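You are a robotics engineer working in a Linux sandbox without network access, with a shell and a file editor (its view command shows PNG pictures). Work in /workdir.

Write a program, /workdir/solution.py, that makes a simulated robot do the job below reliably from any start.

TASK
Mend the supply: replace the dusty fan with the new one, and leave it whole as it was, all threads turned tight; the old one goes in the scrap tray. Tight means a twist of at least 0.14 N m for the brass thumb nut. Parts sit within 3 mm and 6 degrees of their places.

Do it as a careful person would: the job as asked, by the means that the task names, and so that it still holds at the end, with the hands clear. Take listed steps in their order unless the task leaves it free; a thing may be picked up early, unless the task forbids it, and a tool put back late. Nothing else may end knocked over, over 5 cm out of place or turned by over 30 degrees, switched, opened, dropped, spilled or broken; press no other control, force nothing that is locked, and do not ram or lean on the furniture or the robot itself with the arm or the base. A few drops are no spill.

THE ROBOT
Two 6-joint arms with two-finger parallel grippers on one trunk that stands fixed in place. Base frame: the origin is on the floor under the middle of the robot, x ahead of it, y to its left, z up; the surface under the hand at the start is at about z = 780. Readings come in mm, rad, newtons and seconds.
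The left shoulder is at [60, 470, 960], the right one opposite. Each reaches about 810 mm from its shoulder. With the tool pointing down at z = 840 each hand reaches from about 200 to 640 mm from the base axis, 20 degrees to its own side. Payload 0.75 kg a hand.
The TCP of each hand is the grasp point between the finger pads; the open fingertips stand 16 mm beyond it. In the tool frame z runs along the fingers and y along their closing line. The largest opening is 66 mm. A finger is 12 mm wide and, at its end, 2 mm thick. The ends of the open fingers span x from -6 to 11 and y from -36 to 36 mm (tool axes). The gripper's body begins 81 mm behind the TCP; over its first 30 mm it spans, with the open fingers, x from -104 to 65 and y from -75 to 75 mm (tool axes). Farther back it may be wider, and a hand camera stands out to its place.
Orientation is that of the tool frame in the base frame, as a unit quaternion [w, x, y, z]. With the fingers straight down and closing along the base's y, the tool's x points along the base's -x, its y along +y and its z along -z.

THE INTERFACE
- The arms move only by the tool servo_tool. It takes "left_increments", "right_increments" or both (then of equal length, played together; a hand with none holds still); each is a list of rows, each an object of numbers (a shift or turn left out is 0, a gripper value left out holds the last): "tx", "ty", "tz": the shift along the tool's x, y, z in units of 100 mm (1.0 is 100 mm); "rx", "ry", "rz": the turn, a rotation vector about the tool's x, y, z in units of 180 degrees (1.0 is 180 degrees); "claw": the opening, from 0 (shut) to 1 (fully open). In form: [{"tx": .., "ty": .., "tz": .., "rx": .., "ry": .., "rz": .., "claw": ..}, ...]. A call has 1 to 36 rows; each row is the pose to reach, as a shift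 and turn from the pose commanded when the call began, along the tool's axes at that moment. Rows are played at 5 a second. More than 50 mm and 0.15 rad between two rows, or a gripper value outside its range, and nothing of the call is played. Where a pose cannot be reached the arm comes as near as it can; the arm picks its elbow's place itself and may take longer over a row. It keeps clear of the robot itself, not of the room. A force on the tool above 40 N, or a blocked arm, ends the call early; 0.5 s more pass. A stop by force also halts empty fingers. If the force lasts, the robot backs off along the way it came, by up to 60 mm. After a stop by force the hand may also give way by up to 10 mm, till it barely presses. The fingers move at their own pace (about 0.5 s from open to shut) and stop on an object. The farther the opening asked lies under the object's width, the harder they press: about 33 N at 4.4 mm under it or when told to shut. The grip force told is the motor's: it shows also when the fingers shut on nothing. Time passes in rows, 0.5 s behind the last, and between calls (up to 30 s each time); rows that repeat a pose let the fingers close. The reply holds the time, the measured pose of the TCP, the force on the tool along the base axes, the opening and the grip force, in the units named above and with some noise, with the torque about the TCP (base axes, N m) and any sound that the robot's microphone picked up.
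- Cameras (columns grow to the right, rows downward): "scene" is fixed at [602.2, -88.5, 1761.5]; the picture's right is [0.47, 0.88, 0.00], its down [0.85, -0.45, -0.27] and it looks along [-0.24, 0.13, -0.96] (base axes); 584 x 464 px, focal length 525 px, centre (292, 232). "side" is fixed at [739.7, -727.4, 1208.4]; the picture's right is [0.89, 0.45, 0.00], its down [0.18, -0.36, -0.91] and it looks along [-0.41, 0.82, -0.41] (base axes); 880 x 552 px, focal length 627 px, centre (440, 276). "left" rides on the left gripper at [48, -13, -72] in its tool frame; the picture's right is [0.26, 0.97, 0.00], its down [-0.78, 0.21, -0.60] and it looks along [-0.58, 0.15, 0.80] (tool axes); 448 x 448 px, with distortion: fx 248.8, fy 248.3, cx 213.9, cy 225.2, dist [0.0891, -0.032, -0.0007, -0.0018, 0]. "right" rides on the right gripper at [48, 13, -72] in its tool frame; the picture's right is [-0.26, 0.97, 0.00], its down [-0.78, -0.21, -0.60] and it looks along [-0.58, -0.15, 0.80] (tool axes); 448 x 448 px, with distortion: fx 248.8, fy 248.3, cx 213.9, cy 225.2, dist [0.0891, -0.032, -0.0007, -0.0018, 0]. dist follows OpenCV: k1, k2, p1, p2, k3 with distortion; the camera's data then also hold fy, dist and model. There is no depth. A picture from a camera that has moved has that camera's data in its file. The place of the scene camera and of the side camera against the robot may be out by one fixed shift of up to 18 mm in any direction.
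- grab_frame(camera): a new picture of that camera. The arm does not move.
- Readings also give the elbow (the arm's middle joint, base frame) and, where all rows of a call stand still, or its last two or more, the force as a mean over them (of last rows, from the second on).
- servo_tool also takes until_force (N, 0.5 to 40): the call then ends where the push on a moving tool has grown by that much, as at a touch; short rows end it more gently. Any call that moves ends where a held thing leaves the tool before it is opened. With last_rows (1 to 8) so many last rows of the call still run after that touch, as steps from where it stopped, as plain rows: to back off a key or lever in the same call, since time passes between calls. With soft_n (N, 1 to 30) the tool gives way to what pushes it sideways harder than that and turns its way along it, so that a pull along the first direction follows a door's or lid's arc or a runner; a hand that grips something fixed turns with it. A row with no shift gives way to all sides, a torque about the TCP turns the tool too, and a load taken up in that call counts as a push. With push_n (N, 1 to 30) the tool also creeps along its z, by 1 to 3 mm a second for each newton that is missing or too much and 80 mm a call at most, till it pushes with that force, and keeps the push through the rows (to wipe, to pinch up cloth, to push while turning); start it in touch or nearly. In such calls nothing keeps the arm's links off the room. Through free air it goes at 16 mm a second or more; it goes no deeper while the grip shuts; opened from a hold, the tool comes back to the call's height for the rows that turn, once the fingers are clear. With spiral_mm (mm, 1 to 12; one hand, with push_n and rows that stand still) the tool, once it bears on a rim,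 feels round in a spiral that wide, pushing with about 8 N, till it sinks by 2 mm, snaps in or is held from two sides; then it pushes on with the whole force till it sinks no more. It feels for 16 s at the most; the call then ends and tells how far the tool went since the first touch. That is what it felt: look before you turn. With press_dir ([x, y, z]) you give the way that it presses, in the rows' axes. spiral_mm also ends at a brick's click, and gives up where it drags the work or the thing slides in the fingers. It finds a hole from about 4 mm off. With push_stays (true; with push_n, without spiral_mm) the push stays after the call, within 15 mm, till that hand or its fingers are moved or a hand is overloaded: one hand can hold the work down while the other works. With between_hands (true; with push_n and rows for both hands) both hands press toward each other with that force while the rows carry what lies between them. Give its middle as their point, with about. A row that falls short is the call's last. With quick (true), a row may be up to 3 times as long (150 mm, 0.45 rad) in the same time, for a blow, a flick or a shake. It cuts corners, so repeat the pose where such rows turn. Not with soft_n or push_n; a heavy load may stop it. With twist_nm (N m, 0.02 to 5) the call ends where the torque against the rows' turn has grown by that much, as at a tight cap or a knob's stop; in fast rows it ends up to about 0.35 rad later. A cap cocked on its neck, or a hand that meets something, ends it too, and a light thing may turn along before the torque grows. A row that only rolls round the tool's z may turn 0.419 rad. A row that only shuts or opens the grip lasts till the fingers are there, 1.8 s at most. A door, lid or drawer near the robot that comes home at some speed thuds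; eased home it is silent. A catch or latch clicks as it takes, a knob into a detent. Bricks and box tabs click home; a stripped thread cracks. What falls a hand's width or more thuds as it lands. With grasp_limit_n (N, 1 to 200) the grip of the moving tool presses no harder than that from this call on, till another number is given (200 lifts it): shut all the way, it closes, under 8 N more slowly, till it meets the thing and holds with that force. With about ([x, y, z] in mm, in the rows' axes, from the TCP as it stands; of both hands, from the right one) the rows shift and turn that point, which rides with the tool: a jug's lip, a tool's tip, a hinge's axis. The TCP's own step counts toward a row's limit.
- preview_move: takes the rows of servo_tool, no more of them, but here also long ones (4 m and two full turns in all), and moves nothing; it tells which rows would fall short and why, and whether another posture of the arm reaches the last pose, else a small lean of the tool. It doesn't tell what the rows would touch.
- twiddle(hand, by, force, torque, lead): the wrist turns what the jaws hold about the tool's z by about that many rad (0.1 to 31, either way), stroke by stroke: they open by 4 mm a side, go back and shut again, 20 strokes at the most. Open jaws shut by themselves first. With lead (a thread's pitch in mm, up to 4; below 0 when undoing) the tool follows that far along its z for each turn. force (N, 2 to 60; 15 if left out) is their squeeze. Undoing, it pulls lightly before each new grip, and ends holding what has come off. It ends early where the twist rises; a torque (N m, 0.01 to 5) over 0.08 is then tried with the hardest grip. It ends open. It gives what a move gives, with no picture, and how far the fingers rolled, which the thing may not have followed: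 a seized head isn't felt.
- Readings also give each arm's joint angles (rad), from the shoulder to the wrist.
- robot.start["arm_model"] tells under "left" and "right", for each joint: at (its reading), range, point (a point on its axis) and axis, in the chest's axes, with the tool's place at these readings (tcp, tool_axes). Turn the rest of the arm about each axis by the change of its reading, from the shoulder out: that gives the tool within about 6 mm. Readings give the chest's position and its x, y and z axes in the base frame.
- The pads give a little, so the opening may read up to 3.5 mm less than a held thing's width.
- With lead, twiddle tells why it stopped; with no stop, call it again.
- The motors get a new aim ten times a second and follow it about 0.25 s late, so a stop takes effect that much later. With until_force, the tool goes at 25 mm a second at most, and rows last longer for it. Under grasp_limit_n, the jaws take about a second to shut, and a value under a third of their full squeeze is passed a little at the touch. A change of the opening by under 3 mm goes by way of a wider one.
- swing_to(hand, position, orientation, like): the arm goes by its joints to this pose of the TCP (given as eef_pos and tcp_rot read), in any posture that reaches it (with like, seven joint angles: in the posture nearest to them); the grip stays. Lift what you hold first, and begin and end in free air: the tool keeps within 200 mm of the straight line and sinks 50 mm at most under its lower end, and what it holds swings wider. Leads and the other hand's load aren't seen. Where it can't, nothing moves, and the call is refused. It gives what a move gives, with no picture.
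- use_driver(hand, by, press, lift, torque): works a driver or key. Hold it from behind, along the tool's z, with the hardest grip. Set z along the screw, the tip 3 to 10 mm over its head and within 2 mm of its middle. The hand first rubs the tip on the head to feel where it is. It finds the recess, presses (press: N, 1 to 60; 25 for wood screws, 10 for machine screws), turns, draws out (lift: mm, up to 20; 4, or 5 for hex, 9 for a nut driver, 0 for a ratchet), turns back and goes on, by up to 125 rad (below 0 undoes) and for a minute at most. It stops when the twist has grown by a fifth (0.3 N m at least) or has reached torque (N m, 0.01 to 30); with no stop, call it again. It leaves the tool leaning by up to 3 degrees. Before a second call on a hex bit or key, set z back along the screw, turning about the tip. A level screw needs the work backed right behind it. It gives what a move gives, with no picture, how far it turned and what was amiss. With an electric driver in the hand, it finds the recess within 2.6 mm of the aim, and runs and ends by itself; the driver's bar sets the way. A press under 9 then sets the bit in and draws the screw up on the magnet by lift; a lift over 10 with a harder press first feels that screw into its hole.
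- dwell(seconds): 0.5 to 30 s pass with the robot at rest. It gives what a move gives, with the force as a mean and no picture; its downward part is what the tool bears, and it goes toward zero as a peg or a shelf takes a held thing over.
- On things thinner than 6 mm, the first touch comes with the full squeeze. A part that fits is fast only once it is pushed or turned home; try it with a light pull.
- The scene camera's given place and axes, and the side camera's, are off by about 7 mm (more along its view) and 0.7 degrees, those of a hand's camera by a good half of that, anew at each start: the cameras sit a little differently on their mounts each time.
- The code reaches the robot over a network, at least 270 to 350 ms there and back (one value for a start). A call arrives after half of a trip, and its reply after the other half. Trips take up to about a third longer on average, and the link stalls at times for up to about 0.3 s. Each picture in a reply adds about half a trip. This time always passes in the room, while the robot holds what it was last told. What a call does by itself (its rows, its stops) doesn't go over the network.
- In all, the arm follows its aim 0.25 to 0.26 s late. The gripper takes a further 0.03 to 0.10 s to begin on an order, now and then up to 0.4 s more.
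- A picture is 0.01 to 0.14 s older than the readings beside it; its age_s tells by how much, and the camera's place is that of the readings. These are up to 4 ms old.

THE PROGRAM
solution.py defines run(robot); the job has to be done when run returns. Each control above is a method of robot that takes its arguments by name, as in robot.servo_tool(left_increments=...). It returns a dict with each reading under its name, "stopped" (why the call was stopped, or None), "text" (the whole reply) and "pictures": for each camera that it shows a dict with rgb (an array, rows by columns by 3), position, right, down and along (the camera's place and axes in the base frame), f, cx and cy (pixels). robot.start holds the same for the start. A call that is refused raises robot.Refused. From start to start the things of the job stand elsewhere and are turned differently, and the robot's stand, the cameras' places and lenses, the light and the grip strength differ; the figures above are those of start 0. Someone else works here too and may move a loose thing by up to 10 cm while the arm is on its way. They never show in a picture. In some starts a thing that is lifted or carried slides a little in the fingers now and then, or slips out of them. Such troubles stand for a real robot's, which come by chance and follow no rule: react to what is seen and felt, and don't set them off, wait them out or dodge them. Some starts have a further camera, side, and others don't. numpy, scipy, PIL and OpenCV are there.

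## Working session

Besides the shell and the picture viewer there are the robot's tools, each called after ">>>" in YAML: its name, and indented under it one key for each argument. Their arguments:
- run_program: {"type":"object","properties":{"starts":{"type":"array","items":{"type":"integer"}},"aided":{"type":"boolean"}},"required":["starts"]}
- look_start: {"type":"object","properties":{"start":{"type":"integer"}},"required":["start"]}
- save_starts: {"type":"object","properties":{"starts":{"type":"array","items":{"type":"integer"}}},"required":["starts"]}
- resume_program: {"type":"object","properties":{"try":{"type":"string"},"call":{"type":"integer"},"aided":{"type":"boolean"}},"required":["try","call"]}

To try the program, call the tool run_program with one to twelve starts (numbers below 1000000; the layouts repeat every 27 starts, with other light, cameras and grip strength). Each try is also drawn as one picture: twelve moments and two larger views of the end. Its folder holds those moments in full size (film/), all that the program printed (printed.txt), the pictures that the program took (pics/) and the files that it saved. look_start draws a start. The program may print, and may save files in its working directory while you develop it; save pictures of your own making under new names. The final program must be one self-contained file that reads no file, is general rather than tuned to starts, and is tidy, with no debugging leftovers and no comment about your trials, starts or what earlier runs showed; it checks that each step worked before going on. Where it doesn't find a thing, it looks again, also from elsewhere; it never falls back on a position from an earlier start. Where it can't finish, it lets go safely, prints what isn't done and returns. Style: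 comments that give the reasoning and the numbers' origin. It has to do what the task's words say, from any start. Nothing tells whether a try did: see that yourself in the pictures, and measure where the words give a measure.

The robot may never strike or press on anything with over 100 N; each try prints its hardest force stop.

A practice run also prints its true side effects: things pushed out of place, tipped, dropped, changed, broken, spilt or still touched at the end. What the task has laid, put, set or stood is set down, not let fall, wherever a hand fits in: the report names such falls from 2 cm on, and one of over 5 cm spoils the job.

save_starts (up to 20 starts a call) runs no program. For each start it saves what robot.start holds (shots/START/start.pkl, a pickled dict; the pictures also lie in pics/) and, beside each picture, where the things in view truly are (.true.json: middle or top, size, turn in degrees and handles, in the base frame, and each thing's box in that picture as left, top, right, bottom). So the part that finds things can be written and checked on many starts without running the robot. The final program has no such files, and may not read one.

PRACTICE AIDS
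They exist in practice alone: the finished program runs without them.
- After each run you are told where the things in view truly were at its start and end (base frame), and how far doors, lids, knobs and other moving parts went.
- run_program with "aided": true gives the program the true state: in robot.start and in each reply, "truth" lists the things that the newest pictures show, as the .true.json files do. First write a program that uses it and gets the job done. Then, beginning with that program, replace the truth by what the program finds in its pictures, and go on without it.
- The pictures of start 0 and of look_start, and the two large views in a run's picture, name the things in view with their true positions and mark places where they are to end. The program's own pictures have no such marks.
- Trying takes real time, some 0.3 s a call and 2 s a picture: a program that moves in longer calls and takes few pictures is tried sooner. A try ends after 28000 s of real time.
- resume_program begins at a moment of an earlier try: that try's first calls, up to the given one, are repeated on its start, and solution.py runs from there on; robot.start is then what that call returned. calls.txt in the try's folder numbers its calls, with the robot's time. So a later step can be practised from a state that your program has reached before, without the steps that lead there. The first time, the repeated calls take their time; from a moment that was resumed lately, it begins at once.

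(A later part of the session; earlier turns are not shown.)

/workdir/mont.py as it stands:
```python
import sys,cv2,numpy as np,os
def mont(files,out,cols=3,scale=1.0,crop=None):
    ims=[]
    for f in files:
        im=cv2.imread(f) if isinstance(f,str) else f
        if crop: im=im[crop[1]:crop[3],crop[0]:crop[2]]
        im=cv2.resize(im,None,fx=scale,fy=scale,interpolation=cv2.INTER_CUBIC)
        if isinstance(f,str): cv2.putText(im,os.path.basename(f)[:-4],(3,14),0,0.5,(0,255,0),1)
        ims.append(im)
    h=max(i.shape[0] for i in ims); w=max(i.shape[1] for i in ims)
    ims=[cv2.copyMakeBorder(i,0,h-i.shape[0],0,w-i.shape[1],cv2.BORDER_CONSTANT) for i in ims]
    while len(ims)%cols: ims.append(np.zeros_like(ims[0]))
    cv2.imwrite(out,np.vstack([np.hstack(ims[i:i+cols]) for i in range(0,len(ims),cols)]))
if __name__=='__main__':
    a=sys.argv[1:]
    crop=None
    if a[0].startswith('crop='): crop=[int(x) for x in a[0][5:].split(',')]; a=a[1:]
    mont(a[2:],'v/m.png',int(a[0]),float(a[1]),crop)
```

```bash
cd /workdir; cat src/i_hands.py src/h_bench.py; cat exp/e15.py
```

```text
# ---------------------------------------------------------------------------------------------
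# Finding things, taking them and setting them down
# ---------------------------------------------------------------------------------------------

TRAVEL = TABLE_Z + 140      # a carried part then passes 25 mm over the nuts
LEANING = 130.0             # the reach that a hand of 200 mm gains by leaning 40 degrees


def backed_off(T, distance):
    return T @ shift(0, 0, -distance)


class Hands:
    """Both arms at the bench.  One works at a time, while the other rests before its shoulder."""

    def __init__(self, robot):
        self.robot, latest = robot, dict(robot.start)
        self.arms = [Arm(robot, side, latest) for side in ("left", "right")]
        self.bench = Bench()
        self.supply = self.bench.supply
        self.label = None       # the old fan's print, as it lay on the supply

    # --- moving about

    @staticmethod
    def rest_pose(arm):
        return flat(320, 0.95 * arm.chain.shoulder[1], 1010, 0) @ DOWN

    @staticmethod
    def rise(arm):
        """Up to the height for travel.  After a stop, a swing on the spot makes the leads good again."""
        if arm.tool[2, 3] < TRAVEL - 8:
            arm.raise_by(TRAVEL - arm.tool[2, 3], step=15)
        if arm.lead_before_stop is not None:
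            arm.swing(arm.joints)

    def park(self, arm):
        if norm(difference(self.rest_pose(arm), arm.tool)[:2]) > 40:
            self.rise(arm)
            arm.move(self.rest_pose(arm))

    def travel(self, arm, goal, gap=None):
        """Up, across and down to a pose, with the other arm out of the way."""
        self.park(self.arms[arm is self.arms[0]])
        self.rise(arm)
        arm.move(shift(0, 0, max(TRAVEL - goal[2, 3], 0)) @ goal, gap)
        if goal[2, 3] < TRAVEL - 3:
            arm.move(goal, step=18)

    @staticmethod
    def align(arm, look, goal, side, height, turn=3.0, tries=10):
        """Looks and corrects till the tool, or the part in it, is at goal() within these mm and
        degrees.  The bounds widen with each try, up to twice as much.

        A fine correction tilts the tool, so a miss of over 7 mm or a tilt that has built up takes a
        full move.  Joints that break free overshoot, so a correction aims 15 % short."""
        for attempt in range(tries + 1):
            look()
            carried = arm.hold if arm.held else np.eye(4)
            target = arm.leaned(goal() @ inv(carried))
            d = difference(target @ carried, arm.tool @ carried)
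            miss = max(norm(d[:2]) / side, abs(d[2]) / height, np.degrees(abs(d[5])) / turn)
            if norm(d[:3]) > 7 or np.degrees(norm(d[3:5])) > 2.5 + 0.5 * attempt:
                arm.move(target, step=8)
            elif miss < 1 + (attempt / tries) ** 2:
                return
            else:
                arm.correct(0.85 * d, 0.7 * height)
        raise Trouble(f"the {arm.side} hand does not settle in its place")

    # --- looking

    def scene(self):
        for arm in self.arms:
            self.park(arm)
        return View(self.robot.grab_frame(camera="scene")["pictures"]["scene"])

    def sightings(self, finder):
        """Where a finder sees its thing: from the scene camera, and then from the hands held high."""
        place = finder(self.scene())
        if place is not None:
            yield shift(*self.bench.offset) @ place
        for part_way, arm in itertools.product((0.35, 0.05, 0.65), self.arms):
            self.travel(arm, flat(230, part_way * arm.chain.shoulder[1], 1060, 0) @ DOWN)
            place = finder(arm.picture())
            if place is not None:
                yield place

    def see_supply(self, arm, doubt=8):
        """Takes the supply's place from a new picture, and gives that picture.  It is light and
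        stands loose, so any touch may have moved it.  Wrong fits score 0.65 at most."""
        for _ in range(2):
            view = arm.picture()
            fit = self.supply.fit(view, inv(arm.camera) @ self.supply.place, arm.in_front(), doubt)
            if fit.score >= 0.74:
                seat = fit.T @ shift(*SEAT)
                arm.level_by(seat)
                arm.gauge_by(seat, TABLE_Z + LID_HEIGHT)
                self.supply.place = arm.sees(seat, TABLE_Z + LID_HEIGHT) @ shift(*-SEAT)
                return view
        raise Unseen("supply")

    def visit_supply(self, arm, gap=None):
        """Looks at the supply from either side, from where the whole lid is in the picture; failing
        that, wherever else it is sighted."""
        last = self.supply.place
        for place in itertools.chain([last], self.sightings(supply_in_scene)):
            self.supply.place = place
            poses = [self.supply.at((12, 0), 92, yaw) for yaw in ACROSS]
            for T in sorted((T for T in poses if arm.chain.slack(T) > -LEANING), key=lambda T: abs(roll_at(arm, T))):
                self.travel(arm, T, gap)
                with contextlib.suppress(Unseen):
                    return self.see_supply(arm, 45)
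            self.supply.place = last
        raise Unseen("supply")

    def fit_part(self, arm, view, part, place, doubt, turn=15):
        """A part within doubt (mm) and turn (degrees) of this place, in the camera's frame; or None.
        It has to lie level at that height, as far as the readings' errors (16 mm, 9 degrees) tell."""
        sigma = (30, 30, 4, 2, 2, 0.01) if part.kind.round else (30, 30, 6, 2, 2, 10)
        # No thing lies within the outline of another: a fan's hub looks much like a nut.
        others = [(other.place, other.kind.half[0] + 4) for other in self.bench.loose([part, self.bench.tray])]
        if part in self.bench.nuts:
            others += [(self.supply.at(STUDS[stud], NUT_SEATED), NUT_RADIUS + 4) for stud in self.supply.nuts]
        # The dust has nearly the wood's colour, so half of the old fan's outline may not show.
        best, least = None, 0.6 if part.kind is OLD_FAN else 0.72
        # From some sides a nut glints white, so only a wide search insists on its colour.
        may_glint = part.kind.round and doubt < 50
        hidden = view.mask(arm.in_front())
        for fit in part.kind.fits(view, inv(arm.camera) @ place, hidden, doubt, sigma, turn):
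            seen = arm.camera @ fit.T
            if (fit.score >= least and abs(seen[2, 3] - place[2, 3]) < 16 and tilt_of(seen) < 9
                    and (part.kind is TRAY or all(norm((seen - T)[:3, 3]) > far for T, far in others))
                    and (may_glint or part.kind.has_its_colour(view, fit.T, hidden))):
                best, least = fit.T, fit.score
                if least >= 0.8:
                    break
        return best @ self.right_way_round(view, best) if best is not None and part.kind is NEW_FAN else best

    def right_way_round(self, view, T):
        """The quarter turn that makes the new fan's label read as the old one's did.  The seat has
        contacts on one side, so the fan has to go on that way round.  The right turn leads the others
        by 0.25 or more in a clear picture; a blurred one leaves the turn as it was."""
        turns = [flat(0, 0, 0, yaw) for yaw in QUARTERS]
        marks = [likeness(label_print(view, T @ turn), self.label) for turn in turns]
        second, best = np.sort(marks)[-2:]
        return turns[np.argmax(marks)] if best > second + 0.15 else np.eye(4)

    def see_part(self, arm, part, doubts=(8, 30)):
        """Takes a lying part's place from a new picture.  One that was moved far may have any turn."""
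        view = arm.picture()
        for doubt in doubts:
            turn = 15 if doubt < 60 else 180 / max(part.kind.symmetry, 1)
            T = self.fit_part(arm, view, part, part.place, doubt, turn)
            if T is not None:
                # A nut is too small to show its tilt, and it shows its distance only from close by.
                if not part.kind.round:
                    arm.level_by(T)
                if not part.kind.round or norm(T[:3, 3]) < 140:
                    arm.gauge_by(T, part.place[2, 3])
                part.place = arm.sees(T, part.place[2, 3])
                return view
        raise Unseen(part.kind.name)

    def find(self, arm, part, hover):
        """Looks for a part from a pose over its last place.  It may have been moved by 100 mm, or
        have rolled; so failing that, from the scene camera and from two rings round that place."""
        if arm.chain.slack(hover) > -LEANING:
            self.travel(arm, hover, None if arm.held else FULL_GAP)
            with contextlib.suppress(Unseen):
                return self.see_part(arm, part, (45, 125))
        last, finder = part.place, {NEW_FAN: new_fan_in_scene, TRAY: tray_in_scene}.get(part.kind)
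        sighted = self.sightings(finder) if finder else iter(())
        around = [(0, 0)] + [(far, bearing) for far in (70, 150) for bearing in QUARTERS]
        guesses = itertools.chain(((place, 0) for place in itertools.islice(sighted, 1)),
                                  ((shift(*rot((0, 0, b))[:, 0] * far) @ last, b) for far, b in around),
                                  ((place, 0) for place in sighted))
        for place, bearing in guesses:
            above = flat(*place[:2, 3], TRAVEL + 25, bearing) @ DOWN
            looker = arm if arm.held else max(self.arms, key=lambda a: a.chain.slack(above) + 60 * (a is arm))
            if looker.chain.slack(above) > -LEANING:
                self.travel(looker, above, None if looker.held else FULL_GAP)
                part.place = place
                with contextlib.suppress(Unseen):
                    return self.see_part(looker, part, (100,))
                part.place = last
        raise Unseen(part.kind.name)

    @staticmethod
    def see_held(arm, view):
        """Measures how the part sits in the jaws; gives whether it shows.  The pads leave it free
        to slide along them and to pivot about their closing line."""
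        kind = HELD_NUT if arm.held.kind.round else arm.held.kind
        sigma = (3, 0.5, 1.5, 0.7, 3, 0.01) if kind.round else (3, 3, 3, 3, 3, 2)
        hidden, best = view.mask(arm.fingers()), None
        for pivot, z, x in itertools.product(np.radians([0, 10, -10]), (0, 4, -4), (0, 4, -4, 8, -8)):
            slid = shift(x, 0, z) @ shift(*PADS) @ pose(rot((0, pivot, 0))) @ shift(*-PADS)
            guess = arm.mount @ slid @ arm.hold
            fit = kind.refined(view, guess, hidden, sigma, guess)
            # Another pose has to fit clearly better to be believed.
            best = fit if best is None or fit.score > best.score + 0.05 else best
            if best.score >= 0.8:
                break
        if best.score >= 0.65:
            arm.hold = inv(arm.mount) @ best.T
        return best.score >= 0.65

    # --- carrying

    def fetch(self, part, plan):
        """Takes a lying part by the route that plan(arms) gives once the part has been seen.

        It is seen from 115 mm, where the picture takes in any likely error, and then from 65 mm.
        Each look may change the best route.  If that is to the other arm, it stays with that one:
        the arms see a place some mm apart, and would else send each other to and fro."""
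        arms = self.arms
        route = plan(arms)
        for _ in range(3):
            arm = route.arm if route else max(arms, key=lambda a: a.chain.slack(part.place @ DOWN))
            self.find(arm, part, backed_off(part.place @ (route.grasp if route else grasp(part.kind, 0)), 115))
            route = plan(arms)
            if route and route.arm is arm:
                self.travel(arm, backed_off(part.place @ route.grasp, 65), FULL_GAP)
                self.see_part(arm, part, (20, 125))
                route = plan(arms)
            if route and route.arm is arm:
                break
            route = route or plan(self.arms)
            arms = [route.arm] if route else self.arms
        else:
            raise Trouble(f"no hand can get at the {part.kind.name}")
        G = route.grasp
        if norm(difference(backed_off(part.place @ G, 65), arm.tool) / [20, 20, 20, 0.3, 0.3, 0.3]) > 1:
            self.travel(arm, backed_off(part.place @ G, 65))
            self.see_part(arm, part)
        self.close_in(arm, part.kind, lambda: part.place @ G, lambda: self.see_part(arm, part))
        arm.grip(part, part.place)
        arm.raise_by(45, step=8)
        part.place = None
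        return route

    def close_in(self, arm, kind, goal, look):
        """Lowers the open jaws round a part till the tool is at goal().  The look between the two
        stages comes while the fingertips are still over the part's top."""
        arm.move(backed_off(goal(), 28), kind.opening, step=12)
        look()
        arm.move(backed_off(goal(), 4), step=7)
        self.align(arm, look, goal, 1.2 if kind.round else 1.8, 1.5)

    def set_down(self, arm, goal, gap):
        """Lowers the held part on to a level place till it is borne, lets go, and sees that it lies there."""
        part = arm.held
        self.travel(arm, shift(0, 0, 45) @ goal @ inv(arm.hold))
        self.see_held(arm, arm.picture())
        arm.move(shift(0, 0, 7) @ goal @ inv(arm.hold), step=6, free=False)
        # The readings' error in height differs by up to 4 mm from place to place.
        borne_at = arm.touch_down((arm.tool @ arm.hold - goal)[2, 3] + 10) - 10
        if abs(borne_at) > 8:
            self.bench.keep_off(goal)
            raise Trouble(f"the {part.kind.name} is not borne at the height of its place")
        lying = arm.tool @ arm.hold
        part.place = flat(*lying[:2, 3], goal[2, 3], yaw_of(lying))
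        arm.let_go(gap)
        arm.raise_by(40, step=10)
        self.see_part(arm, part)

    def lay_aside(self, arm, taker, quarters=QUARTERS):
        """Lays the held part on the table for the arm called taker, which will take it in one of these turns."""
        part = arm.held
        route = self.bench.onto_table(part, arm.tool @ arm.hold, [Route(arm, inv(arm.hold), None, 0)], taker, quarters)
        if route is None:
            raise Trouble(f"there is no free place for the {part.kind.name}")
        self.set_down(arm, route.goal, part.kind.opening)

# ---------------------------------------------------------------------------------------------
# What lies where, and how a part can be taken from one place to another
# ---------------------------------------------------------------------------------------------

PADS = np.array([1.0, 0.0, 10.0])       # the middle of where the fingers grip, in the tool's frame
QUARTERS = np.arange(4) * np.pi / 2
ACROSS = QUARTERS[1::2]                 # the hand's turns in which the jaws close along the lid's length


def grasp(kind, yaw, lean=0.0):
    """The tool's pose in a part's frame.  Leaning about the closing line keeps the pads flat on it."""
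    return flat(0, 0, kind.pads, yaw) @ DOWN @ pose(rot((0, np.radians(lean), 0))) @ shift(*-PADS)


def hand_points(side, gap):
    """Points on the gripper's body, by its described span, on its camera and, if a gap is given, on
    the fingers."""
    rail = lattice(np.linspace(-30, 30, 5), np.linspace(-75, 75, 9), [-74, -111])
    housing = lattice(np.linspace(-104, -45, 4), [-25, 0, 25], [-86, -111])
    points = [rail, housing, apply(nominal_mount(side), lattice([-12, 12], [-12, 12], [2, -20]))]
    for solid in finger_solids(gap) if gap else ():
        points += [solid[:8:2] + t * (solid[8::2] - solid[:8:2]) for t in np.linspace(0, 1.2, 7)]
    return np.vstack(points)


def roll_at(arm, T):
    """The angle of the arm's last joint with the tool at T."""
    q = arm.chain.inverse(arm.as_read(arm.leaned(T)), arm.chain.facing(T))
    return np.inf if q is None else wrap(q[5])


# A way to take a part and, once that is known, where to put it.  A degree of lean is the unit of cost.
Route = collections.namedtuple("Route", "arm grasp goal cost")


class Part:
    def __init__(self, kind, place=None):
        self.kind = kind
        self.place = place      # where it was last seen lying; None while it is mounted or held


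class Bench:
    """The things of the job, and the table that they stand on."""

    def __init__(self):
        self.supply, self.tray, self.new_fan = Supply(), Part(TRAY), Part(NEW_FAN)
        self.old_fan, self.guard = Part(OLD_FAN), Part(GUARD)
        self.nuts = [Part(NUT) for _ in STUDS]
        self.bare = None                # as bare_table gives it
        self.offset = np.zeros(3)       # from the scene camera's places to the hand camera's

    def loose(self, but=()):
        return [part for part in [self.tray, self.new_fan, self.old_fan, self.guard] + self.nuts
                if part.place is not None and part not in but]

    def keep_off(self, place):
        """Takes a spot of a fan's size off the bare table."""
        x, y = place[:2, 3] - self.offset[:2]
        self.bare = np.minimum(self.bare, np.hypot(MAP_X - x, MAP_Y - y) - 30)

    def in_tray(self, part):
        """A fan's middle cannot be nearer than 20 mm to the tray's rim, unless it lies on it."""
        if part.place is None:
            return False
        x, y, z = (inv(self.tray.place) @ part.place)[:3, 3]
        return within(x, y, *(TRAY.half - 20)) and z < 15

    def room(self, points, but, floor=TABLE_Z):
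        """The least distance from some points to the things that rise above a floor."""
        lid, nuts = self.supply.place, self.supply.nuts
        boxes = [(lid, LID_HALF, 0), (lid @ shift(*SEAT), HALF, self.supply.height)]
        boxes += [(lid @ shift(*stud), *((NUT_RADIUS, 45) if i in nuts else (4, STUD_HEIGHT)))
                  for i, stud in enumerate(STUDS)]
        boxes += [(part.place, part.kind.half, part.kind.height) for part in self.loose(but)]
        least = np.full(len(points), np.inf)
        for place, half, top in boxes:
            if place[2, 3] + top > floor + 1:
                local = apply(inv(place), points)
                outside = np.maximum(np.column_stack([np.abs(local[:, :2]) - half, local[:, 2] - top]), 0)
                least = np.minimum(least, np.linalg.norm(outside, axis=1))
        return least

    def clearance(self, arm, part, place, G, on_table=True):
        """The room (mm) round a hand that has a part at this place by the grasp G; 0 if it cannot
        stand there or cannot rise from there.  The margins allow for the readings' errors."""
        T = place @ G
        if (min(arm.chain.slack(arm.as_read(shift(0, 0, z) @ T)) for z in (0, 30)) < LEAST_SLACK + 6
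                or abs(roll_at(arm, T)) > MOST_ROLL - 0.2):
            return 0
        body = apply(T, hand_points(arm.side, None))
        points = apply(T, hand_points(arm.side, part.kind.opening)) if on_table else body
        return min(body[:, 2].min() - TABLE_Z - 6, self.room(points, [part], place[2, 3]).min())

    def takes(self, part, place, arms, most_lean, quarters=QUARTERS, offsets=(0,)):
        """The ways to take a part that lies at this place, leaning by up to so many degrees, and
        with the pads so many mm off its middle.  Leaning, a long roll, under 14 mm of room and a
        nearly stretched arm each make the hand less exact, and cost for it."""
        leans = np.arange(-most_lean, most_lean + 1, 4)
        for arm, lean, yaw, offset in itertools.product(arms, leans, quarters, offsets):
            G = grasp(part.kind, yaw, lean) @ shift(offset, 0, 0)
            room = self.clearance(arm, part, place, G)
            if room > 3:
                roll, slack = roll_at(arm, place @ G), arm.chain.slack(arm.as_read(place @ G))
                yield Route(arm, G, None, abs(lean) + abs(offset) + (abs(roll) + abs(roll - arm.joints[5])) / 2
                            + 3 * max(14 - room, 0) + 0.5 * max(32 - slack, 0))

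    def cheapest(self, part, takes, goals, costs, on_table=True, accept=lambda goal: True):
        """Of the ways to take a part and the goals for it, the pair that costs least; or None.
        Testing a pair takes time, so goals that are plainly out of reach are sorted out first."""
        order, options = np.argsort(costs), []
        for arm, G, _, cost in takes:
            wrists = goals[order, :3, :3] @ arm.chain.wrist(G) + goals[order, :3, 3] + (0, 0, 30)
            near = np.linalg.norm(wrists - arm.chain.shoulder, axis=1) < arm.chain.span - 2 * LEAST_SLACK
            options += [Route(arm, G, goals[i], cost + costs[i]) for i in order[near][:200]]
        for route in sorted(options, key=lambda route: route.cost)[:1500]:
            if self.clearance(route.arm, part, route.goal, route.grasp, on_table) > 9 and accept(route.goal):
                return route
        return None

    def onto_table(self, part, source, takes, taker, quarters=QUARTERS):
        """A route to a free place where the arm called taker can take the part again, or else as
        far towards that arm as may be.

        Free means 28 mm round the part, for a finger and the map's error.  Best is a place with
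        55 mm round it, well within the taker's reach, and near to where the part comes from."""
        free = self.bare[::4, ::4] > part.kind.half[0] + 20
        points = np.column_stack([MAP_X[::4, ::4][free], MAP_Y[::4, ::4][free], np.full(free.sum(), TABLE_Z)])
        points += self.offset
        room = np.minimum(self.room(points, [part]), self.bare[::4, ::4][free] + 10) - part.kind.half[0]
        points, room = points[room > 28], room[room > 28]
        wrists = points + (0, 0, taker.chain.hand_length + 60)
        slack = taker.chain.span - np.linalg.norm(wrists - taker.chain.shoulder, axis=1)
        costs = (0.7 * np.maximum(45 - slack, 0) + 20 * (slack < 20) + 0.5 * np.maximum(slack - 250, 0)
                 + 0.3 * np.maximum(55 - room, 0) + 0.03 * np.linalg.norm(points - source[:3, 3], axis=1))
        if part not in (self.old_fan, self.new_fan):
            # Nuts and guard keep out of the fans' way: the strip that both arms reach, and the
            # room for a leaning hand.
            costs += 0.1 * np.maximum(130 - np.abs(points[:, 1]), 0)
            for other in self.loose([self.guard] + self.nuts):
                costs += 0.1 * np.maximum(170 - np.linalg.norm(points - other.place[:3, 3], axis=1), 0)
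        turns = np.radians([0, 45, -45, 90, -90, 135, -135, 180])
        goals = np.repeat([[flat(0, 0, 0, yaw_of(source) + turn) for turn in turns]], len(points), 0)
        goals[..., :3, 3] = points[:, None]
        costs = costs[:, None] + np.abs(turns)

        def accept(goal):
            """The taker stands upright there or, if it is too far for that, leans 32 degrees at most."""
            far = taker.chain.slack(goal @ shift(0, 0, 60) @ DOWN) < 20
            return any(take.cost < (45 if far else 5) for take in self.takes(part, goal, [taker], 32 * far, quarters))
        arguments = (part, list(takes), goals.reshape(-1, 4, 4), costs.ravel())
        return self.cheapest(*arguments, accept=accept) or self.cheapest(*arguments)

    def into_tray(self, takes):
        """A route for the old fan; it lies square in the tray's middle if that can be reached, and
        else turned or a little off, which still leaves the fingers room to open."""
        places = list(itertools.product([0, 10, -10], [0, 6, -6], np.radians(np.arange(0, 360, 22.5))))
        goals = np.array([self.tray.place @ flat(x, y, TRAY_FLOOR, turn) for x, y, turn in places])
        costs = np.array([0.6 * np.hypot(x, y) + 3 * abs(wrap(turn, np.pi / 2)) for x, y, turn in places])
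        return self.cheapest(self.old_fan, takes, goals, costs, on_table=False)

    def onto_supply(self, part, takes, point):
        """A route on to the studs, or None.  A nut can go on in any turn, the others in one only."""
        goal = self.supply.place @ shift(point[0], point[1], STUD_HEIGHT)
        routes = [take._replace(goal=goal) for take in takes if part.kind.round
                  or (take.arm.chain.slack(take.arm.as_read(goal @ take.grasp)) > 0
                      and abs(roll_at(take.arm, goal @ take.grasp)) < MOST_ROLL - 0.2)]
        return min(routes, key=lambda route: route.cost, default=None)
def main(robot):
    j=Job(robot); j.survey(); a=j.worker; rng=np.random.default_rng(int(abs(j.supply.place[0,3])*100))
    def state():
        T=robot.grab_frame(camera=a.side)['truth']; S=[t for t in T if 'supply' in t['name']][0]
        return np.array(S['centre'][:2]),S['yaw'],S.get('tilt'),[round((t['yaw']-S['yaw']+180)%360-180) for t in T if 'nut' in t['name']]
    setgap=a.set_gap; G=[]
    def sg(g):
        setgap(g); G.append(a.gap)
    a.set_gap=sg; tap=a.tap
    def tp(d):
        G.append(('moved',a.gap,state()[2])); return tap(d)
    a.tap=tp
    for k in range(8):
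        try:
            j.visit_supply(a,66); s0=state(); b=rng.uniform(0,6.3); G.clear()
            goal=shift(18*np.cos(b),18*np.sin(b),0)@j.supply.home@flat(0,0,0,rng.uniform(-.1,.1))
            want=difference(goal,j.supply.place); P=j.supply.place
            j.slide(goal)
        except Trouble as e: say('TROUBLE',e); j.clear_hands(); j.visit_supply(a,66)
        s1=state(); R=P[:2,:2].T
        say('SLIDE want(lid)',(R@want[:2]).round(),round(np.degrees(want[5])),'got',(R@(s1[0]-s0[0])).round(),s1[1]-s0[1],'nuts',s0[3],s1[3],G)
    for arm in j.arms: j.park(arm)
run=spied(main)
```

```bash
cd /workdir; ls runs | tail -30; ls runs/023_start138; cat runs/023_start138/printed.txt | tail -20; tail -45 runs/023_start138/calls.txt | cut -c1-200
```

```text
022_start116
022_start117
022_start118
022_start119
022_start120
022_start121
022_start122
022_start123
022_start124
022_start125
022_start126
022_start127
023_start128
023_start129
023_start130
023_start131
023_start132
023_start133
023_start134
023_start135
023_start136
023_start137
023_start138
023_start139
024_start138
024_start139
025_start111
025_start134
025_start138
025_start28
calls.txt
film
film.png
pics
printed.txt
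solution.py
Trouble at 'put the supply back in its place': the supply is not to be seen.
The supply is mended.
623 1109.1 s servo_tool
624 1112.2 s servo_tool
625 1112.5 s grab_frame
626 1114.8 s servo_tool
627 1115.2 s grab_frame
628 1117.7 s servo_tool
629 1118.0 s grab_frame
630 1119.9 s servo_tool
631 1120.2 s grab_frame
632 1122.0 s servo_tool
633 1123.2 s servo_tool
634 1130.8 s servo_tool
635 1133.5 s servo_tool
636 1133.8 s grab_frame
637 1138.2 s servo_tool
638 1139.7 s servo_tool
639 1141.0 s servo_tool
640 1150.1 s servo_tool
641 1152.1 s servo_tool
642 1152.4 s grab_frame
643 1156.8 s servo_tool
644 1157.8 s swing_to
645 1159.5 s servo_tool
646 1159.9 s grab_frame
647 1161.9 s servo_tool
648 1165.2 s servo_tool
649 1165.6 s grab_frame
650 1168.0 s servo_tool
651 1168.3 s grab_frame
652 1171.0 s servo_tool
653 1171.4 s grab_frame
654 1173.3 s servo_tool
655 1173.6 s grab_frame
656 1175.5 s servo_tool
657 1175.8 s grab_frame
658 1177.8 s servo_tool
659 1182.5 s servo_tool
660 1184.1 s servo_tool
661 1185.6 s servo_tool
662 1188.5 s servo_tool
663 1188.8 s grab_frame
664 1192.0 s grab_frame
665 1196.7 s servo_tool
666 1198.4 s servo_tool
667 1202.9 s servo_tool
```

```bash
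cd /workdir; for d in runs/025_*; do echo $d; grep SLIDE $d/trace.txt | cut -c1-170; done; cat exp/spy.py
```

```text
runs/025_start111
  32   47.5  SLIDE want(lid) [ -1. -18.] 3 got [ -1. -16.] 2.0 nuts [0, 0] [0, 0] [49.0, ('moved', 49.0, 0), 65.9]
  56   84.9  SLIDE want(lid) [19. 20.] 2 got [ 8. 17.] 4.0 nuts [0, 0] [0, 0] [49.0, ('moved', 49.0, 1), 65.9]
  80  122.0  SLIDE want(lid) [10.  7.] -5 got [-1.  4.] -3.0 nuts [0, 0] [0, 0] [49.0, ('moved', 49.0, 1), 65.9]
 104  160.4  SLIDE want(lid) [  2. -22.] 0 got [  0. -18.] -2.0 nuts [0, 0] [0, 0] [49.0, ('moved', 49.0, 0), 65.9]
 130  199.3  SLIDE want(lid) [11.  9.] -3 got [2. 8.] -1.0 nuts [0, 0] [0, 0] [49.0, ('moved', 49.0, 1), 65.9]
 156  238.0  SLIDE want(lid) [-15. -10.] -5 got [ -1. -10.] -8.0 nuts [0, 0] [0, 0] [49.0, ('moved', 49.0, 0), 65.9]
 178  274.1  SLIDE want(lid) [-27.  13.] 8 got [-13.  11.] 7.0 nuts [0, 0] [0, 0] [49.0, ('moved', 49.0, 0), 65.9]
 200  308.8  SLIDE want(lid) [-12.  -1.] 0 got [ 1. -3.] -2.0 nuts [0, 0] [0, 0] [49.0, ('moved', 49.0, 0), 65.9]
runs/025_start134
  30   43.0  SLIDE want(lid) [-18.  -1.] 3 got [-10.  -9.] -2.0 nuts [0, 0] [0, 0] [49.1, ('moved', 49.1, 0), 66.0]
  54   76.9  SLIDE want(lid) [ 7. -9.] 2 got [ 0. -1.] 0.0 nuts [0, 0] [0, 0] [49.1, ('moved', 49.1, 1), 66.0]
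  78  111.5  SLIDE want(lid) [-8.  6.] -1 got [-1. -0.] -1.0 nuts [0, 0] [0, 0] [49.1, ('moved', 49.1, 1), 66.0]
 100  144.4  SLIDE want(lid) [13. -8.] 4 got [ 6. -5.] 5.0 nuts [0, 0] [0, 0] [49.1, ('moved', 49.1, 0), 66.0]
 124  179.3  SLIDE want(lid) [16.  0.] -3 got [4. 4.] -2.0 nuts [0, 0] [0, 0] [49.1, ('moved', 49.1, 0), 66.0]
 148  215.1  SLIDE want(lid) [11. 26.] 0 got [11. 21.] 1.0 nuts [0, 0] [1, 0] [49.1, ('moved', 49.1, 1), 66.0]
 172  250.7  SLIDE want(lid) [ -4. -27.] 3 got [ -9. -20.] 2.0 nuts [1, 0] [0, 0] [49.1, ('moved', 49.1, 1), 66.0]
 200  290.2  SLIDE want(lid) [17. 12.] -4 got [10. 13.] -2.0 nuts [0, 0] [0, 0] [49.1, ('moved', 49.1, 0), 66.0]
runs/025_start138
  32   48.1  SLIDE want(lid) [11. 15.] 2 got [4. 9.] 1.0 nuts [0, 0] [0, 0] [49.0, ('moved', 49.0, 0), 66.1]
  70  102.3  SLIDE want(lid) [2. 7.] 1 got [1. 5.] 2.0 nuts [0, 0] [0, 0] [49.0, ('moved', 49.3, 0), 66.1]
  94  140.2  SLIDE want(lid) [ -9. -31.] -3 got [ -4. -29.] -5.0 nuts [0, 0] [0, 0] [49.3, ('moved', 49.3, 0), 66.1]
 120  180.2  SLIDE want(lid) [11. 27.] -3 got [ 5. 24.] -1.0 nuts [0, 0] [0, 0] [49.0, ('moved', 49.0, 0), 66.1]
 148  222.1  SLIDE want(lid) [  7. -20.] 3 got [  1. -19.] 2.0 nuts [0, 0] [0, 0] [49.0, ('moved', 49.0, 0), 66.1]
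 172  260.0  SLIDE want(lid) [-22.  23.] 5 got [-2. 19.] 4.0 nuts [0, 0] [-1, 0] [49.0, ('moved', 49.0, 0), 66.1]
 208  313.0  SLIDE want(lid) [ -4. -26.] 1 got [ -2. -24.] -2.0 nuts [-1, 0] [0, 0] [49.0, ('moved', 49.0, 1), 66.1]
 240  360.2  SLIDE want(lid) [ 8. 28.] 3 got [ 6. 20.] 4.0 nuts [0, 0] [-1, 0] [49.3, ('moved', 49.3, 1), 66.1]
runs/025_start28
  31   47.0  SLIDE want(lid) [15.  9.] 0 got [13. -1.] 2.0 nuts [0, 0] [0, 0] [49.1, ('moved', 49.1, 0), 66.0]
  55   82.9  SLIDE want(lid) [ 3. -8.] -1 got [1. 1.] -1.0 nuts [0, 0] [0, 0] [49.1, ('moved', 49.1, 0), 66.0]
  79  121.1  SLIDE want(lid) [-22.  16.] 2 got [-17.   3.] 2.0 nuts [0, 0] [0, 0] [49.1, ('moved', 49.1, 0), 66.0]
 105  160.9  SLIDE want(lid) [20. -9.] -1 got [18.  0.] -2.0 nuts [0, 0] [0, 0] [49.1, ('moved', 49.1, 0), 66.0]
 131  200.2  SLIDE want(lid) [-17.  14.] -6 got [-13.  -0.] -4.0 nuts [0, 0] [0, 0] [49.1, ('moved', 49.1, 0), 66.0]
 157  239.8  SLIDE want(lid) [-3. 13.] -1 got [-0.  1.] 0.0 nuts [0, 0] [0, 0] [49.1, ('moved', 49.1, 0), 66.0]
 181  276.8  SLIDE want(lid) [16. -2.] 6 got [14. -3.] 6.0 nuts [0, 0] [0, 0] [49.1, ('moved', 49.1, 0), 66.0]
 210  321.9  SLIDE want(lid) [ -2. -12.] -8 got [-1. -6.] -8.0 nuts [0, 0] [0, 0] [49.1, ('moved', 49.1, 0), 66.0]

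import pickle,traceback,time,sys
np.set_printoptions(precision=2,suppress=True,linewidth=200)
def deg(v): return np.r_[v[:3],np.degrees(v[3:])]
LOG=[]; DEPTH=[0]; STATE={}
class Spy:
    def __init__(s,robot): s._r=robot; s.start=robot.start; s.Refused=robot.Refused; s.n=0; s.t=0; s.seen={}; STATE['robot']=s
    def __getattr__(s,name):
        def f(**kw):
            r=getattr(s._r,name)(**kw); s.n+=1; s.t=r.get('time_s',s.t)
            q=dict(r); q['pictures']={c:{k:v for k,v in p.items() if k!='rgb'} for c,p in (r.get('pictures') or {}).items()}
            LOG.append(dict(n=s.n,name=name,kw=kw,r=q))
            e=extra(r)
            if name!='grab_frame' and (e or r.get('stopped')): say('!!',name,e)
            return r
        return f
TRACE=open('trace.txt','w')
def say(*a): r=STATE['robot']; print(f'{r.n:4d} {r.t:6.1f}','  '*DEPTH[0],*a,file=TRACE,flush=True)
def extra(r): return [l for l in r['text'].split('\n') if l and not any(l.startswith(k) for k in ('time_s','left_','right_','chest','left joints','right joints'))]
def tr(*names):
    for l in LOG[::-1]:
        if l['name']=='grab_frame': return [(t['name'][-5:],t.get('centre'),t['yaw'],t.get('tilt')) for t in l['r'].get('truth',[]) if any(n in t['name'] for n in names) and 'centre' in t]
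def name_of(x):
    if isinstance(x,Arm): return x.side[0].upper()
    if isinstance(x,Part): return x.kind.name
    if isinstance(x,np.ndarray) and x.shape==(4,4): return str(x[:3,3].round(1))
    if isinstance(x,(int,float,np.floating)): return f'{x:.1f}'
    return ''
def trace(cls,name,after=None,enter=True):
    raw=cls.__dict__[name]; static=isinstance(raw,staticmethod); f=raw.__func__ if static else raw
    def g(*a,**k):
        if enter: say(name,*[name_of(x) for x in a]); DEPTH[0]+=1
        try: out=f(*a,**k)
        except Trouble as e: say('xx',name,e); raise
        finally: DEPTH[0]-=enter
        if after: after(out,*a)
        return out
    setattr(cls,name,staticmethod(g) if static else g)
def keep(**k):
    for l in LOG[::-1]:
        if l['name']=='grab_frame': l.setdefault('fits',[]).append(k); return
def saw_supply(out,job,arm,*a):
    P=inv(job.supply.place)@arm.tool; f=STATE['lid']
    keep(kind='lid',T=f.T,mount=arm.mount,gap=arm.gap,parts=[p.name for p in job.supply.parts],nuts=set(job.supply.nuts),hold=arm.hold if arm.held else None,held=arm.held.kind.name if arm.held else None,score=f.score)
    say(f'lid {f.score:.2f} tcp',P[:3,3].round(1),f'tilt {tilt_of(P@DOWN):.1f} at',job.supply.place[:2,3].round(0),f'{np.degrees(yaw_of(job.supply.place)):.0f}','err',deg(np.r_[0,0,arm.sag,arm.tilt])[2:5].round(1))
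def saw_part(out,job,arm,part,*a):
    f=STATE['part']; keep(kind=part.kind.name,T=f.T,mount=arm.mount,gap=arm.gap,score=f.score)
    say(f'part {part.kind.name} {f.score:.2f} at',part.place[:3,3].round(1),f'{np.degrees(yaw_of(part.place)):.0f} tcp',(inv(part.place)@arm.tool)[:3,3].round(1),'err',deg(np.r_[0,0,arm.sag,arm.tilt])[2:5].round(1),tr(part.kind.name))
def saw_held(out,arm,view):
    f=STATE['part']; keep(kind='held '+arm.held.kind.name,T=f.T,mount=arm.mount,gap=arm.gap,score=f.score)
    say(f'held {f.score:.2f}',len(STATE['all']),arm.hold[:3,3].round(1),'axis',np.degrees(arm.hold[:2,2]).round(1),'gap',arm.gap)
_fits=Kind.fits
def fits(*a,**k):
    for f in _fits(*a,**k): STATE['part']=f; yield f
Kind.fits=fits
_refined=Kind.refined
def refined(*a,**k):
    f=_refined(*a,**k); STATE.setdefault('all',[]).append(f); return f
Kind.refined=refined
_held=Hands.see_held
def held(arm,view):
    STATE['all']=[]; out=_held(arm,view); A=STATE['all']
    STATE['part']=next((f for f in A if np.allclose(f.T,arm.mount@arm.hold)),max(A,key=lambda f:f.score)); return out
Hands.see_held=staticmethod(held)
_round=Hands.right_way_round
def rwr(self,view,T):
    say('label',np.array([likeness(label_print(view,T@flat(0,0,0,y)),self.label) for y in QUARTERS])); return _round(self,view,T)
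Hands.right_way_round=rwr
trace(Supply,'fit',lambda out,*a:STATE.update(lid=out),False)
trace(Hands,'see_supply',saw_supply,False); trace(Hands,'see_part',saw_part,False); trace(Hands,'see_held',saw_held,False)
trace(Hands,'align',lambda out,*a:say('aligned'),False)
trace(Job,'nut_height',lambda out,*a:say('nut height',None if out is None else round(out,2),a[0].supply.nuts,f"{STATE['part'].score:.2f}",tr('nut','supply')),False)
trace(Job,'sits',lambda out,job,part,floor,view:say('sits',out,f"{STATE['part'].score:.2f}",deg(small(inv(job.seat(floor))@job.worker.camera@STATE['part'].T))),False)
trace(Arm,'twist',lambda out,arm,*a:say('twist',a,out,f'roll {arm.roll:.2f} gap {arm.gap} M',arm.reading('ft_torque')),False)
trace(Arm,'tap',lambda out,arm,down:say(f'tap {down:.1f} -> {out:.1f}'),False)
trace(Arm,'correct',lambda out,arm,d,*a:say('correct',deg(d/.85).round(1)),False)
trace(Arm,'move',lambda out,arm,goal,*a:say('move',arm.side[0],goal[:3,3].round(0),'miss',deg(difference(arm.tool,goal)).round(1),f'slack {arm.chain.slack(arm.read):.0f} lead',(arm.lead[:,1]*1000).round().astype(int)),False)
trace(Arm,'roll_to',lambda out,arm,*a:say(f'rolled {arm.roll:.2f} gap {arm.gap} M',arm.reading('ft_torque')),False)
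trace(Arm,'grip',lambda out,arm,*a:say('gripped',arm.gap,arm.reading('grip_force'),arm.hold[:3,3].round(1)),False)
trace(Job,'held_on_lid',lambda P,*a:say('on lid',P[:3,3].round(2),'rot',np.degrees(rotvec(flat(0,0,0,0)@P)).round(1) if not a[0].worker.held.kind.round else np.degrees(P[:2,2]).round(1),tr(a[0].worker.held.kind.name)),False)
for n in ('fetch','find','set_down','lay_aside','visit_supply','close_in'): trace(Hands,n)
for n in Job.__dict__:
    if n in ('survey','draw_near','round_nut','take_off_nut','nut_comes_off','put_on_nut','screw_down','take_off','scrap_old_fan','lay_in_tray','make_ready','thread_on','mount','tighten','clear_hands','recover','find_on_supply','pick_up','put_away','slide','push_back','start_nut','comes_away','lift_off','lower_on'): trace(Job,n)
def spied(main):
    def run(robot):
        try: main(Spy(robot))
        except Exception: traceback.print_exc(file=sys.stdout); traceback.print_exc(file=TRACE)
        finally:
            pickle.dump(LOG,open('log.pkl','wb')); say('END')
    return run
```

```bash
cd /workdir; ls runs/023_start138/pics | tail -12; ls runs/024_start138; tail -50 runs/024_start138/trace.txt | cut -c1-190
```

```text
708_left.json
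708_left.png
710_left.json
710_left.png
712_left.json
712_left.png
714_left.json
714_left.png
720_left.json
720_left.png
721_left.json
721_left.png
calls.txt
film
film.png
log.pkl
pics
printed.txt
solution.py
trace.txt
 640 1125.2      lid 0.94 tcp [46.7 21.  51.7] tilt 0.5 at [458.  98.] -136 err [0.3 1.9 0.8]
 641 1127.5      correct [ 0.5  1.9 -4.5 -0.2  0.4  0. ]
 642 1127.5      lid 0.98 tcp [44.6 19.7 50.5] tilt 0.7 at [458.  98.] -136 err [1.3 1.9 0.7]
 643 1129.7      correct [-0.1 -0.5 -3.2 -0.6  0.3 -0. ]
 644 1129.7      lid 0.96 tcp [44.3 19.4 49.3] tilt 0.7 at [458.  98.] -136 err [1.2 1.8 0.9]
 644 1129.7      aligned
 647 1140.5    !! servo_tool ['stopped in row 28 (left hand): the torque grew by the amount asked; the commanded pose is now the measured one']
 647 1140.5    twist (np.float64(5.590999999999999), 0.17, 0.12) True roll 1.80 gap 18.5 M [-0.15 -0.02 -0.11]
 648 1143.0    rolled -0.02 gap 32.5 M [-0.21 -0.08  0.02]
 649 1143.0    lid 0.95 tcp [45.  19.2 48.6] tilt 1.3 at [458.  98.] -136 err [0.8 1.5 1.8]
 649 1143.0    aligned
 650 1145.9    rolled -0.89 gap 18.8 M [-0.32 -0.13 -0.03]
 653 1159.7    !! servo_tool ['stopped in row 32 (left hand): the torque grew by the amount asked; the commanded pose is now the measured one']
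 653 1159.7    twist (1.75, 0.05, 0.22) True roll 0.53 gap 18.5 M [-0.2  -0.17 -0.15]
 655 1161.2    lid 0.96 tcp [44.1 18.9 47.8] tilt 1.4 at [458.  98.] -136 err [0.4 1.8 1.5]
 655 1161.2    nut height 27.07 {0: 27.25667573847862, 1: 27.25667573847862} 0.95 [('upply', [463.0, 100.0, 822.0], -141.0, 0), ('b nut', [447.0, 112.0, 864.0], -8.0, 0), ('b nut', [441.0, 5
 655 1161.2  tighten  0.0
 655 1161.2    draw_near 
 655 1161.2    round_nut  0.0 -2.8
 656 1164.0      move l [440.  54. 920.] miss [ 0.9 -1.9  1.4 -0.7 -0.5  0.6] slack 22 lead [-17  14]
 658 1167.2      move l [441. 109. 920.] miss [-0.1 -0.3  0.8 -0.1 -0.2 -0. ] slack 63 lead [-37  -7]
 659 1170.5      rolled -2.79 gap 32.2 M [ 0.05 -0.06 -0.01]
 660 1170.5      lid 0.97 tcp [  7.2 -23.9  89.6] tilt 0.8 at [462.  97.] -136 err [-1.1  1.8  0.9]
 661 1173.2      move l [445. 108. 901.] miss [ 1.2 -0.9  1.2 -0.3 -0.4 -0.2] slack 61 lead [-37  -6]
 662 1173.2      lid 0.96 tcp [  4.9 -18.5  72.5] tilt 0.6 at [462.  97.] -136 err [-1.1  1.7  0.7]
 663 1176.2      move l [445. 108. 879.] miss [-0.8  1.3  0.7  0.   0.1  0.2] slack 67 lead [-35  -5]
 664 1176.2      lid 0.97 tcp [  5.4 -21.2  50. ] tilt 0.2 at [463.  98.] -136 err [-1.   1.7  0.8]
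 665 1178.5      correct [ 1.1 -0.6 -2.7 -0.1 -0.2  0. ]
 666 1178.5      lid 0.96 tcp [  4.9 -20.2  49.8] tilt 0.1 at [462.  98.] -136 err [-1.1  1.6  0.8]
 667 1180.7      correct [ 0.1 -0.2 -2.5  0.1  0.  -0. ]
 668 1180.7      lid 0.96 tcp [  4.4 -18.2  47.8] tilt 0.3 at [462.  98.] -136 err [-1.   1.7  0.8]
 669 1183.0      correct [-1.7  0.9 -0.6  0.1  0.2  0. ]
 670 1183.0      lid 0.96 tcp [  4.5 -18.4  47.8] tilt 0.2 at [462.  98.] -136 err [-1.   1.7  0.8]
 671 1185.2      correct [-1.5  0.7 -0.6  0.1  0.2  0. ]
 672 1185.2      lid 0.96 tcp [  4.8 -20.8  48.4] tilt 0.5 at [463.  98.] -136 err [-0.9  1.6  0.8]
 672 1185.2      aligned
 675 1196.1    !! servo_tool ['stopped in row 32 (left hand): the torque grew by the amount asked; the commanded pose is now the measured one']
 675 1196.1    twist (np.float64(5.584), 0.17, 0.12) True roll 2.39 gap 18.8 M [-0.02  0.14 -0.23]
 676 1198.8    rolled -0.02 gap 31.9 M [-0.02 -0.02  0.  ]
 677 1198.8    lid 0.96 tcp [  4.3 -20.8  46.6] tilt 1.8 at [462.  98.] -135 err [-0.5  1.5  2.1]
 677 1198.8    aligned
 678 1201.6    rolled -0.90 gap 18.5 M [ 0.01  0.24 -0.03]
 681 1212.7    !! servo_tool ['stopped in row 25 (left hand): the torque grew by the amount asked; the commanded pose is now the measured one']
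 681 1212.7    twist (1.75, 0.05, 0.22) True roll 0.24 gap 18.2 M [-0.13 -0.12 -0.21]
 683 1214.2    lid 0.92 tcp [  4.3 -20.5  46.5] tilt 2.3 at [462.  98.] -136 err [-0.6  1.8  2.3]
 683 1214.2    nut height 26.97 {0: 27.25667573847862, 1: 27.0} 0.99 [('upply', [463.0, 100.0, 822.0], -141.0, 0), ('b nut', [447.0, 112.0, 864.0], 46.0, 0), ('b nut', [441.0, 56.0, 864.0], 
 683 1214.2  clear_hands 
 684 1217.6    move l [445. 110. 920.] miss [ 1.4 -1.5  0.7  0.1 -0.2  1.5] slack 53 lead [-18  13]
 686 1223.0  move l [ 320.  446. 1010.] miss [-0.5  0.8  5.2 -0.  -1.3  0.2] slack 250 lead [-22   7]
 686 1223.0  END
```

```bash
cd /workdir; ls runs/023_start138/pics | grep png | tail -14; P=runs/023_start138/pics; python3 mont.py 4 0.8 $(ls $P/*.png | tail -12)
```

```text
681_left.png
683_left.png
685_left.png
687_left.png
692_left.png
698_left.png
703_left.png
706_left.png
708_left.png
710_left.png
712_left.png
714_left.png
720_left.png
721_left.png
```

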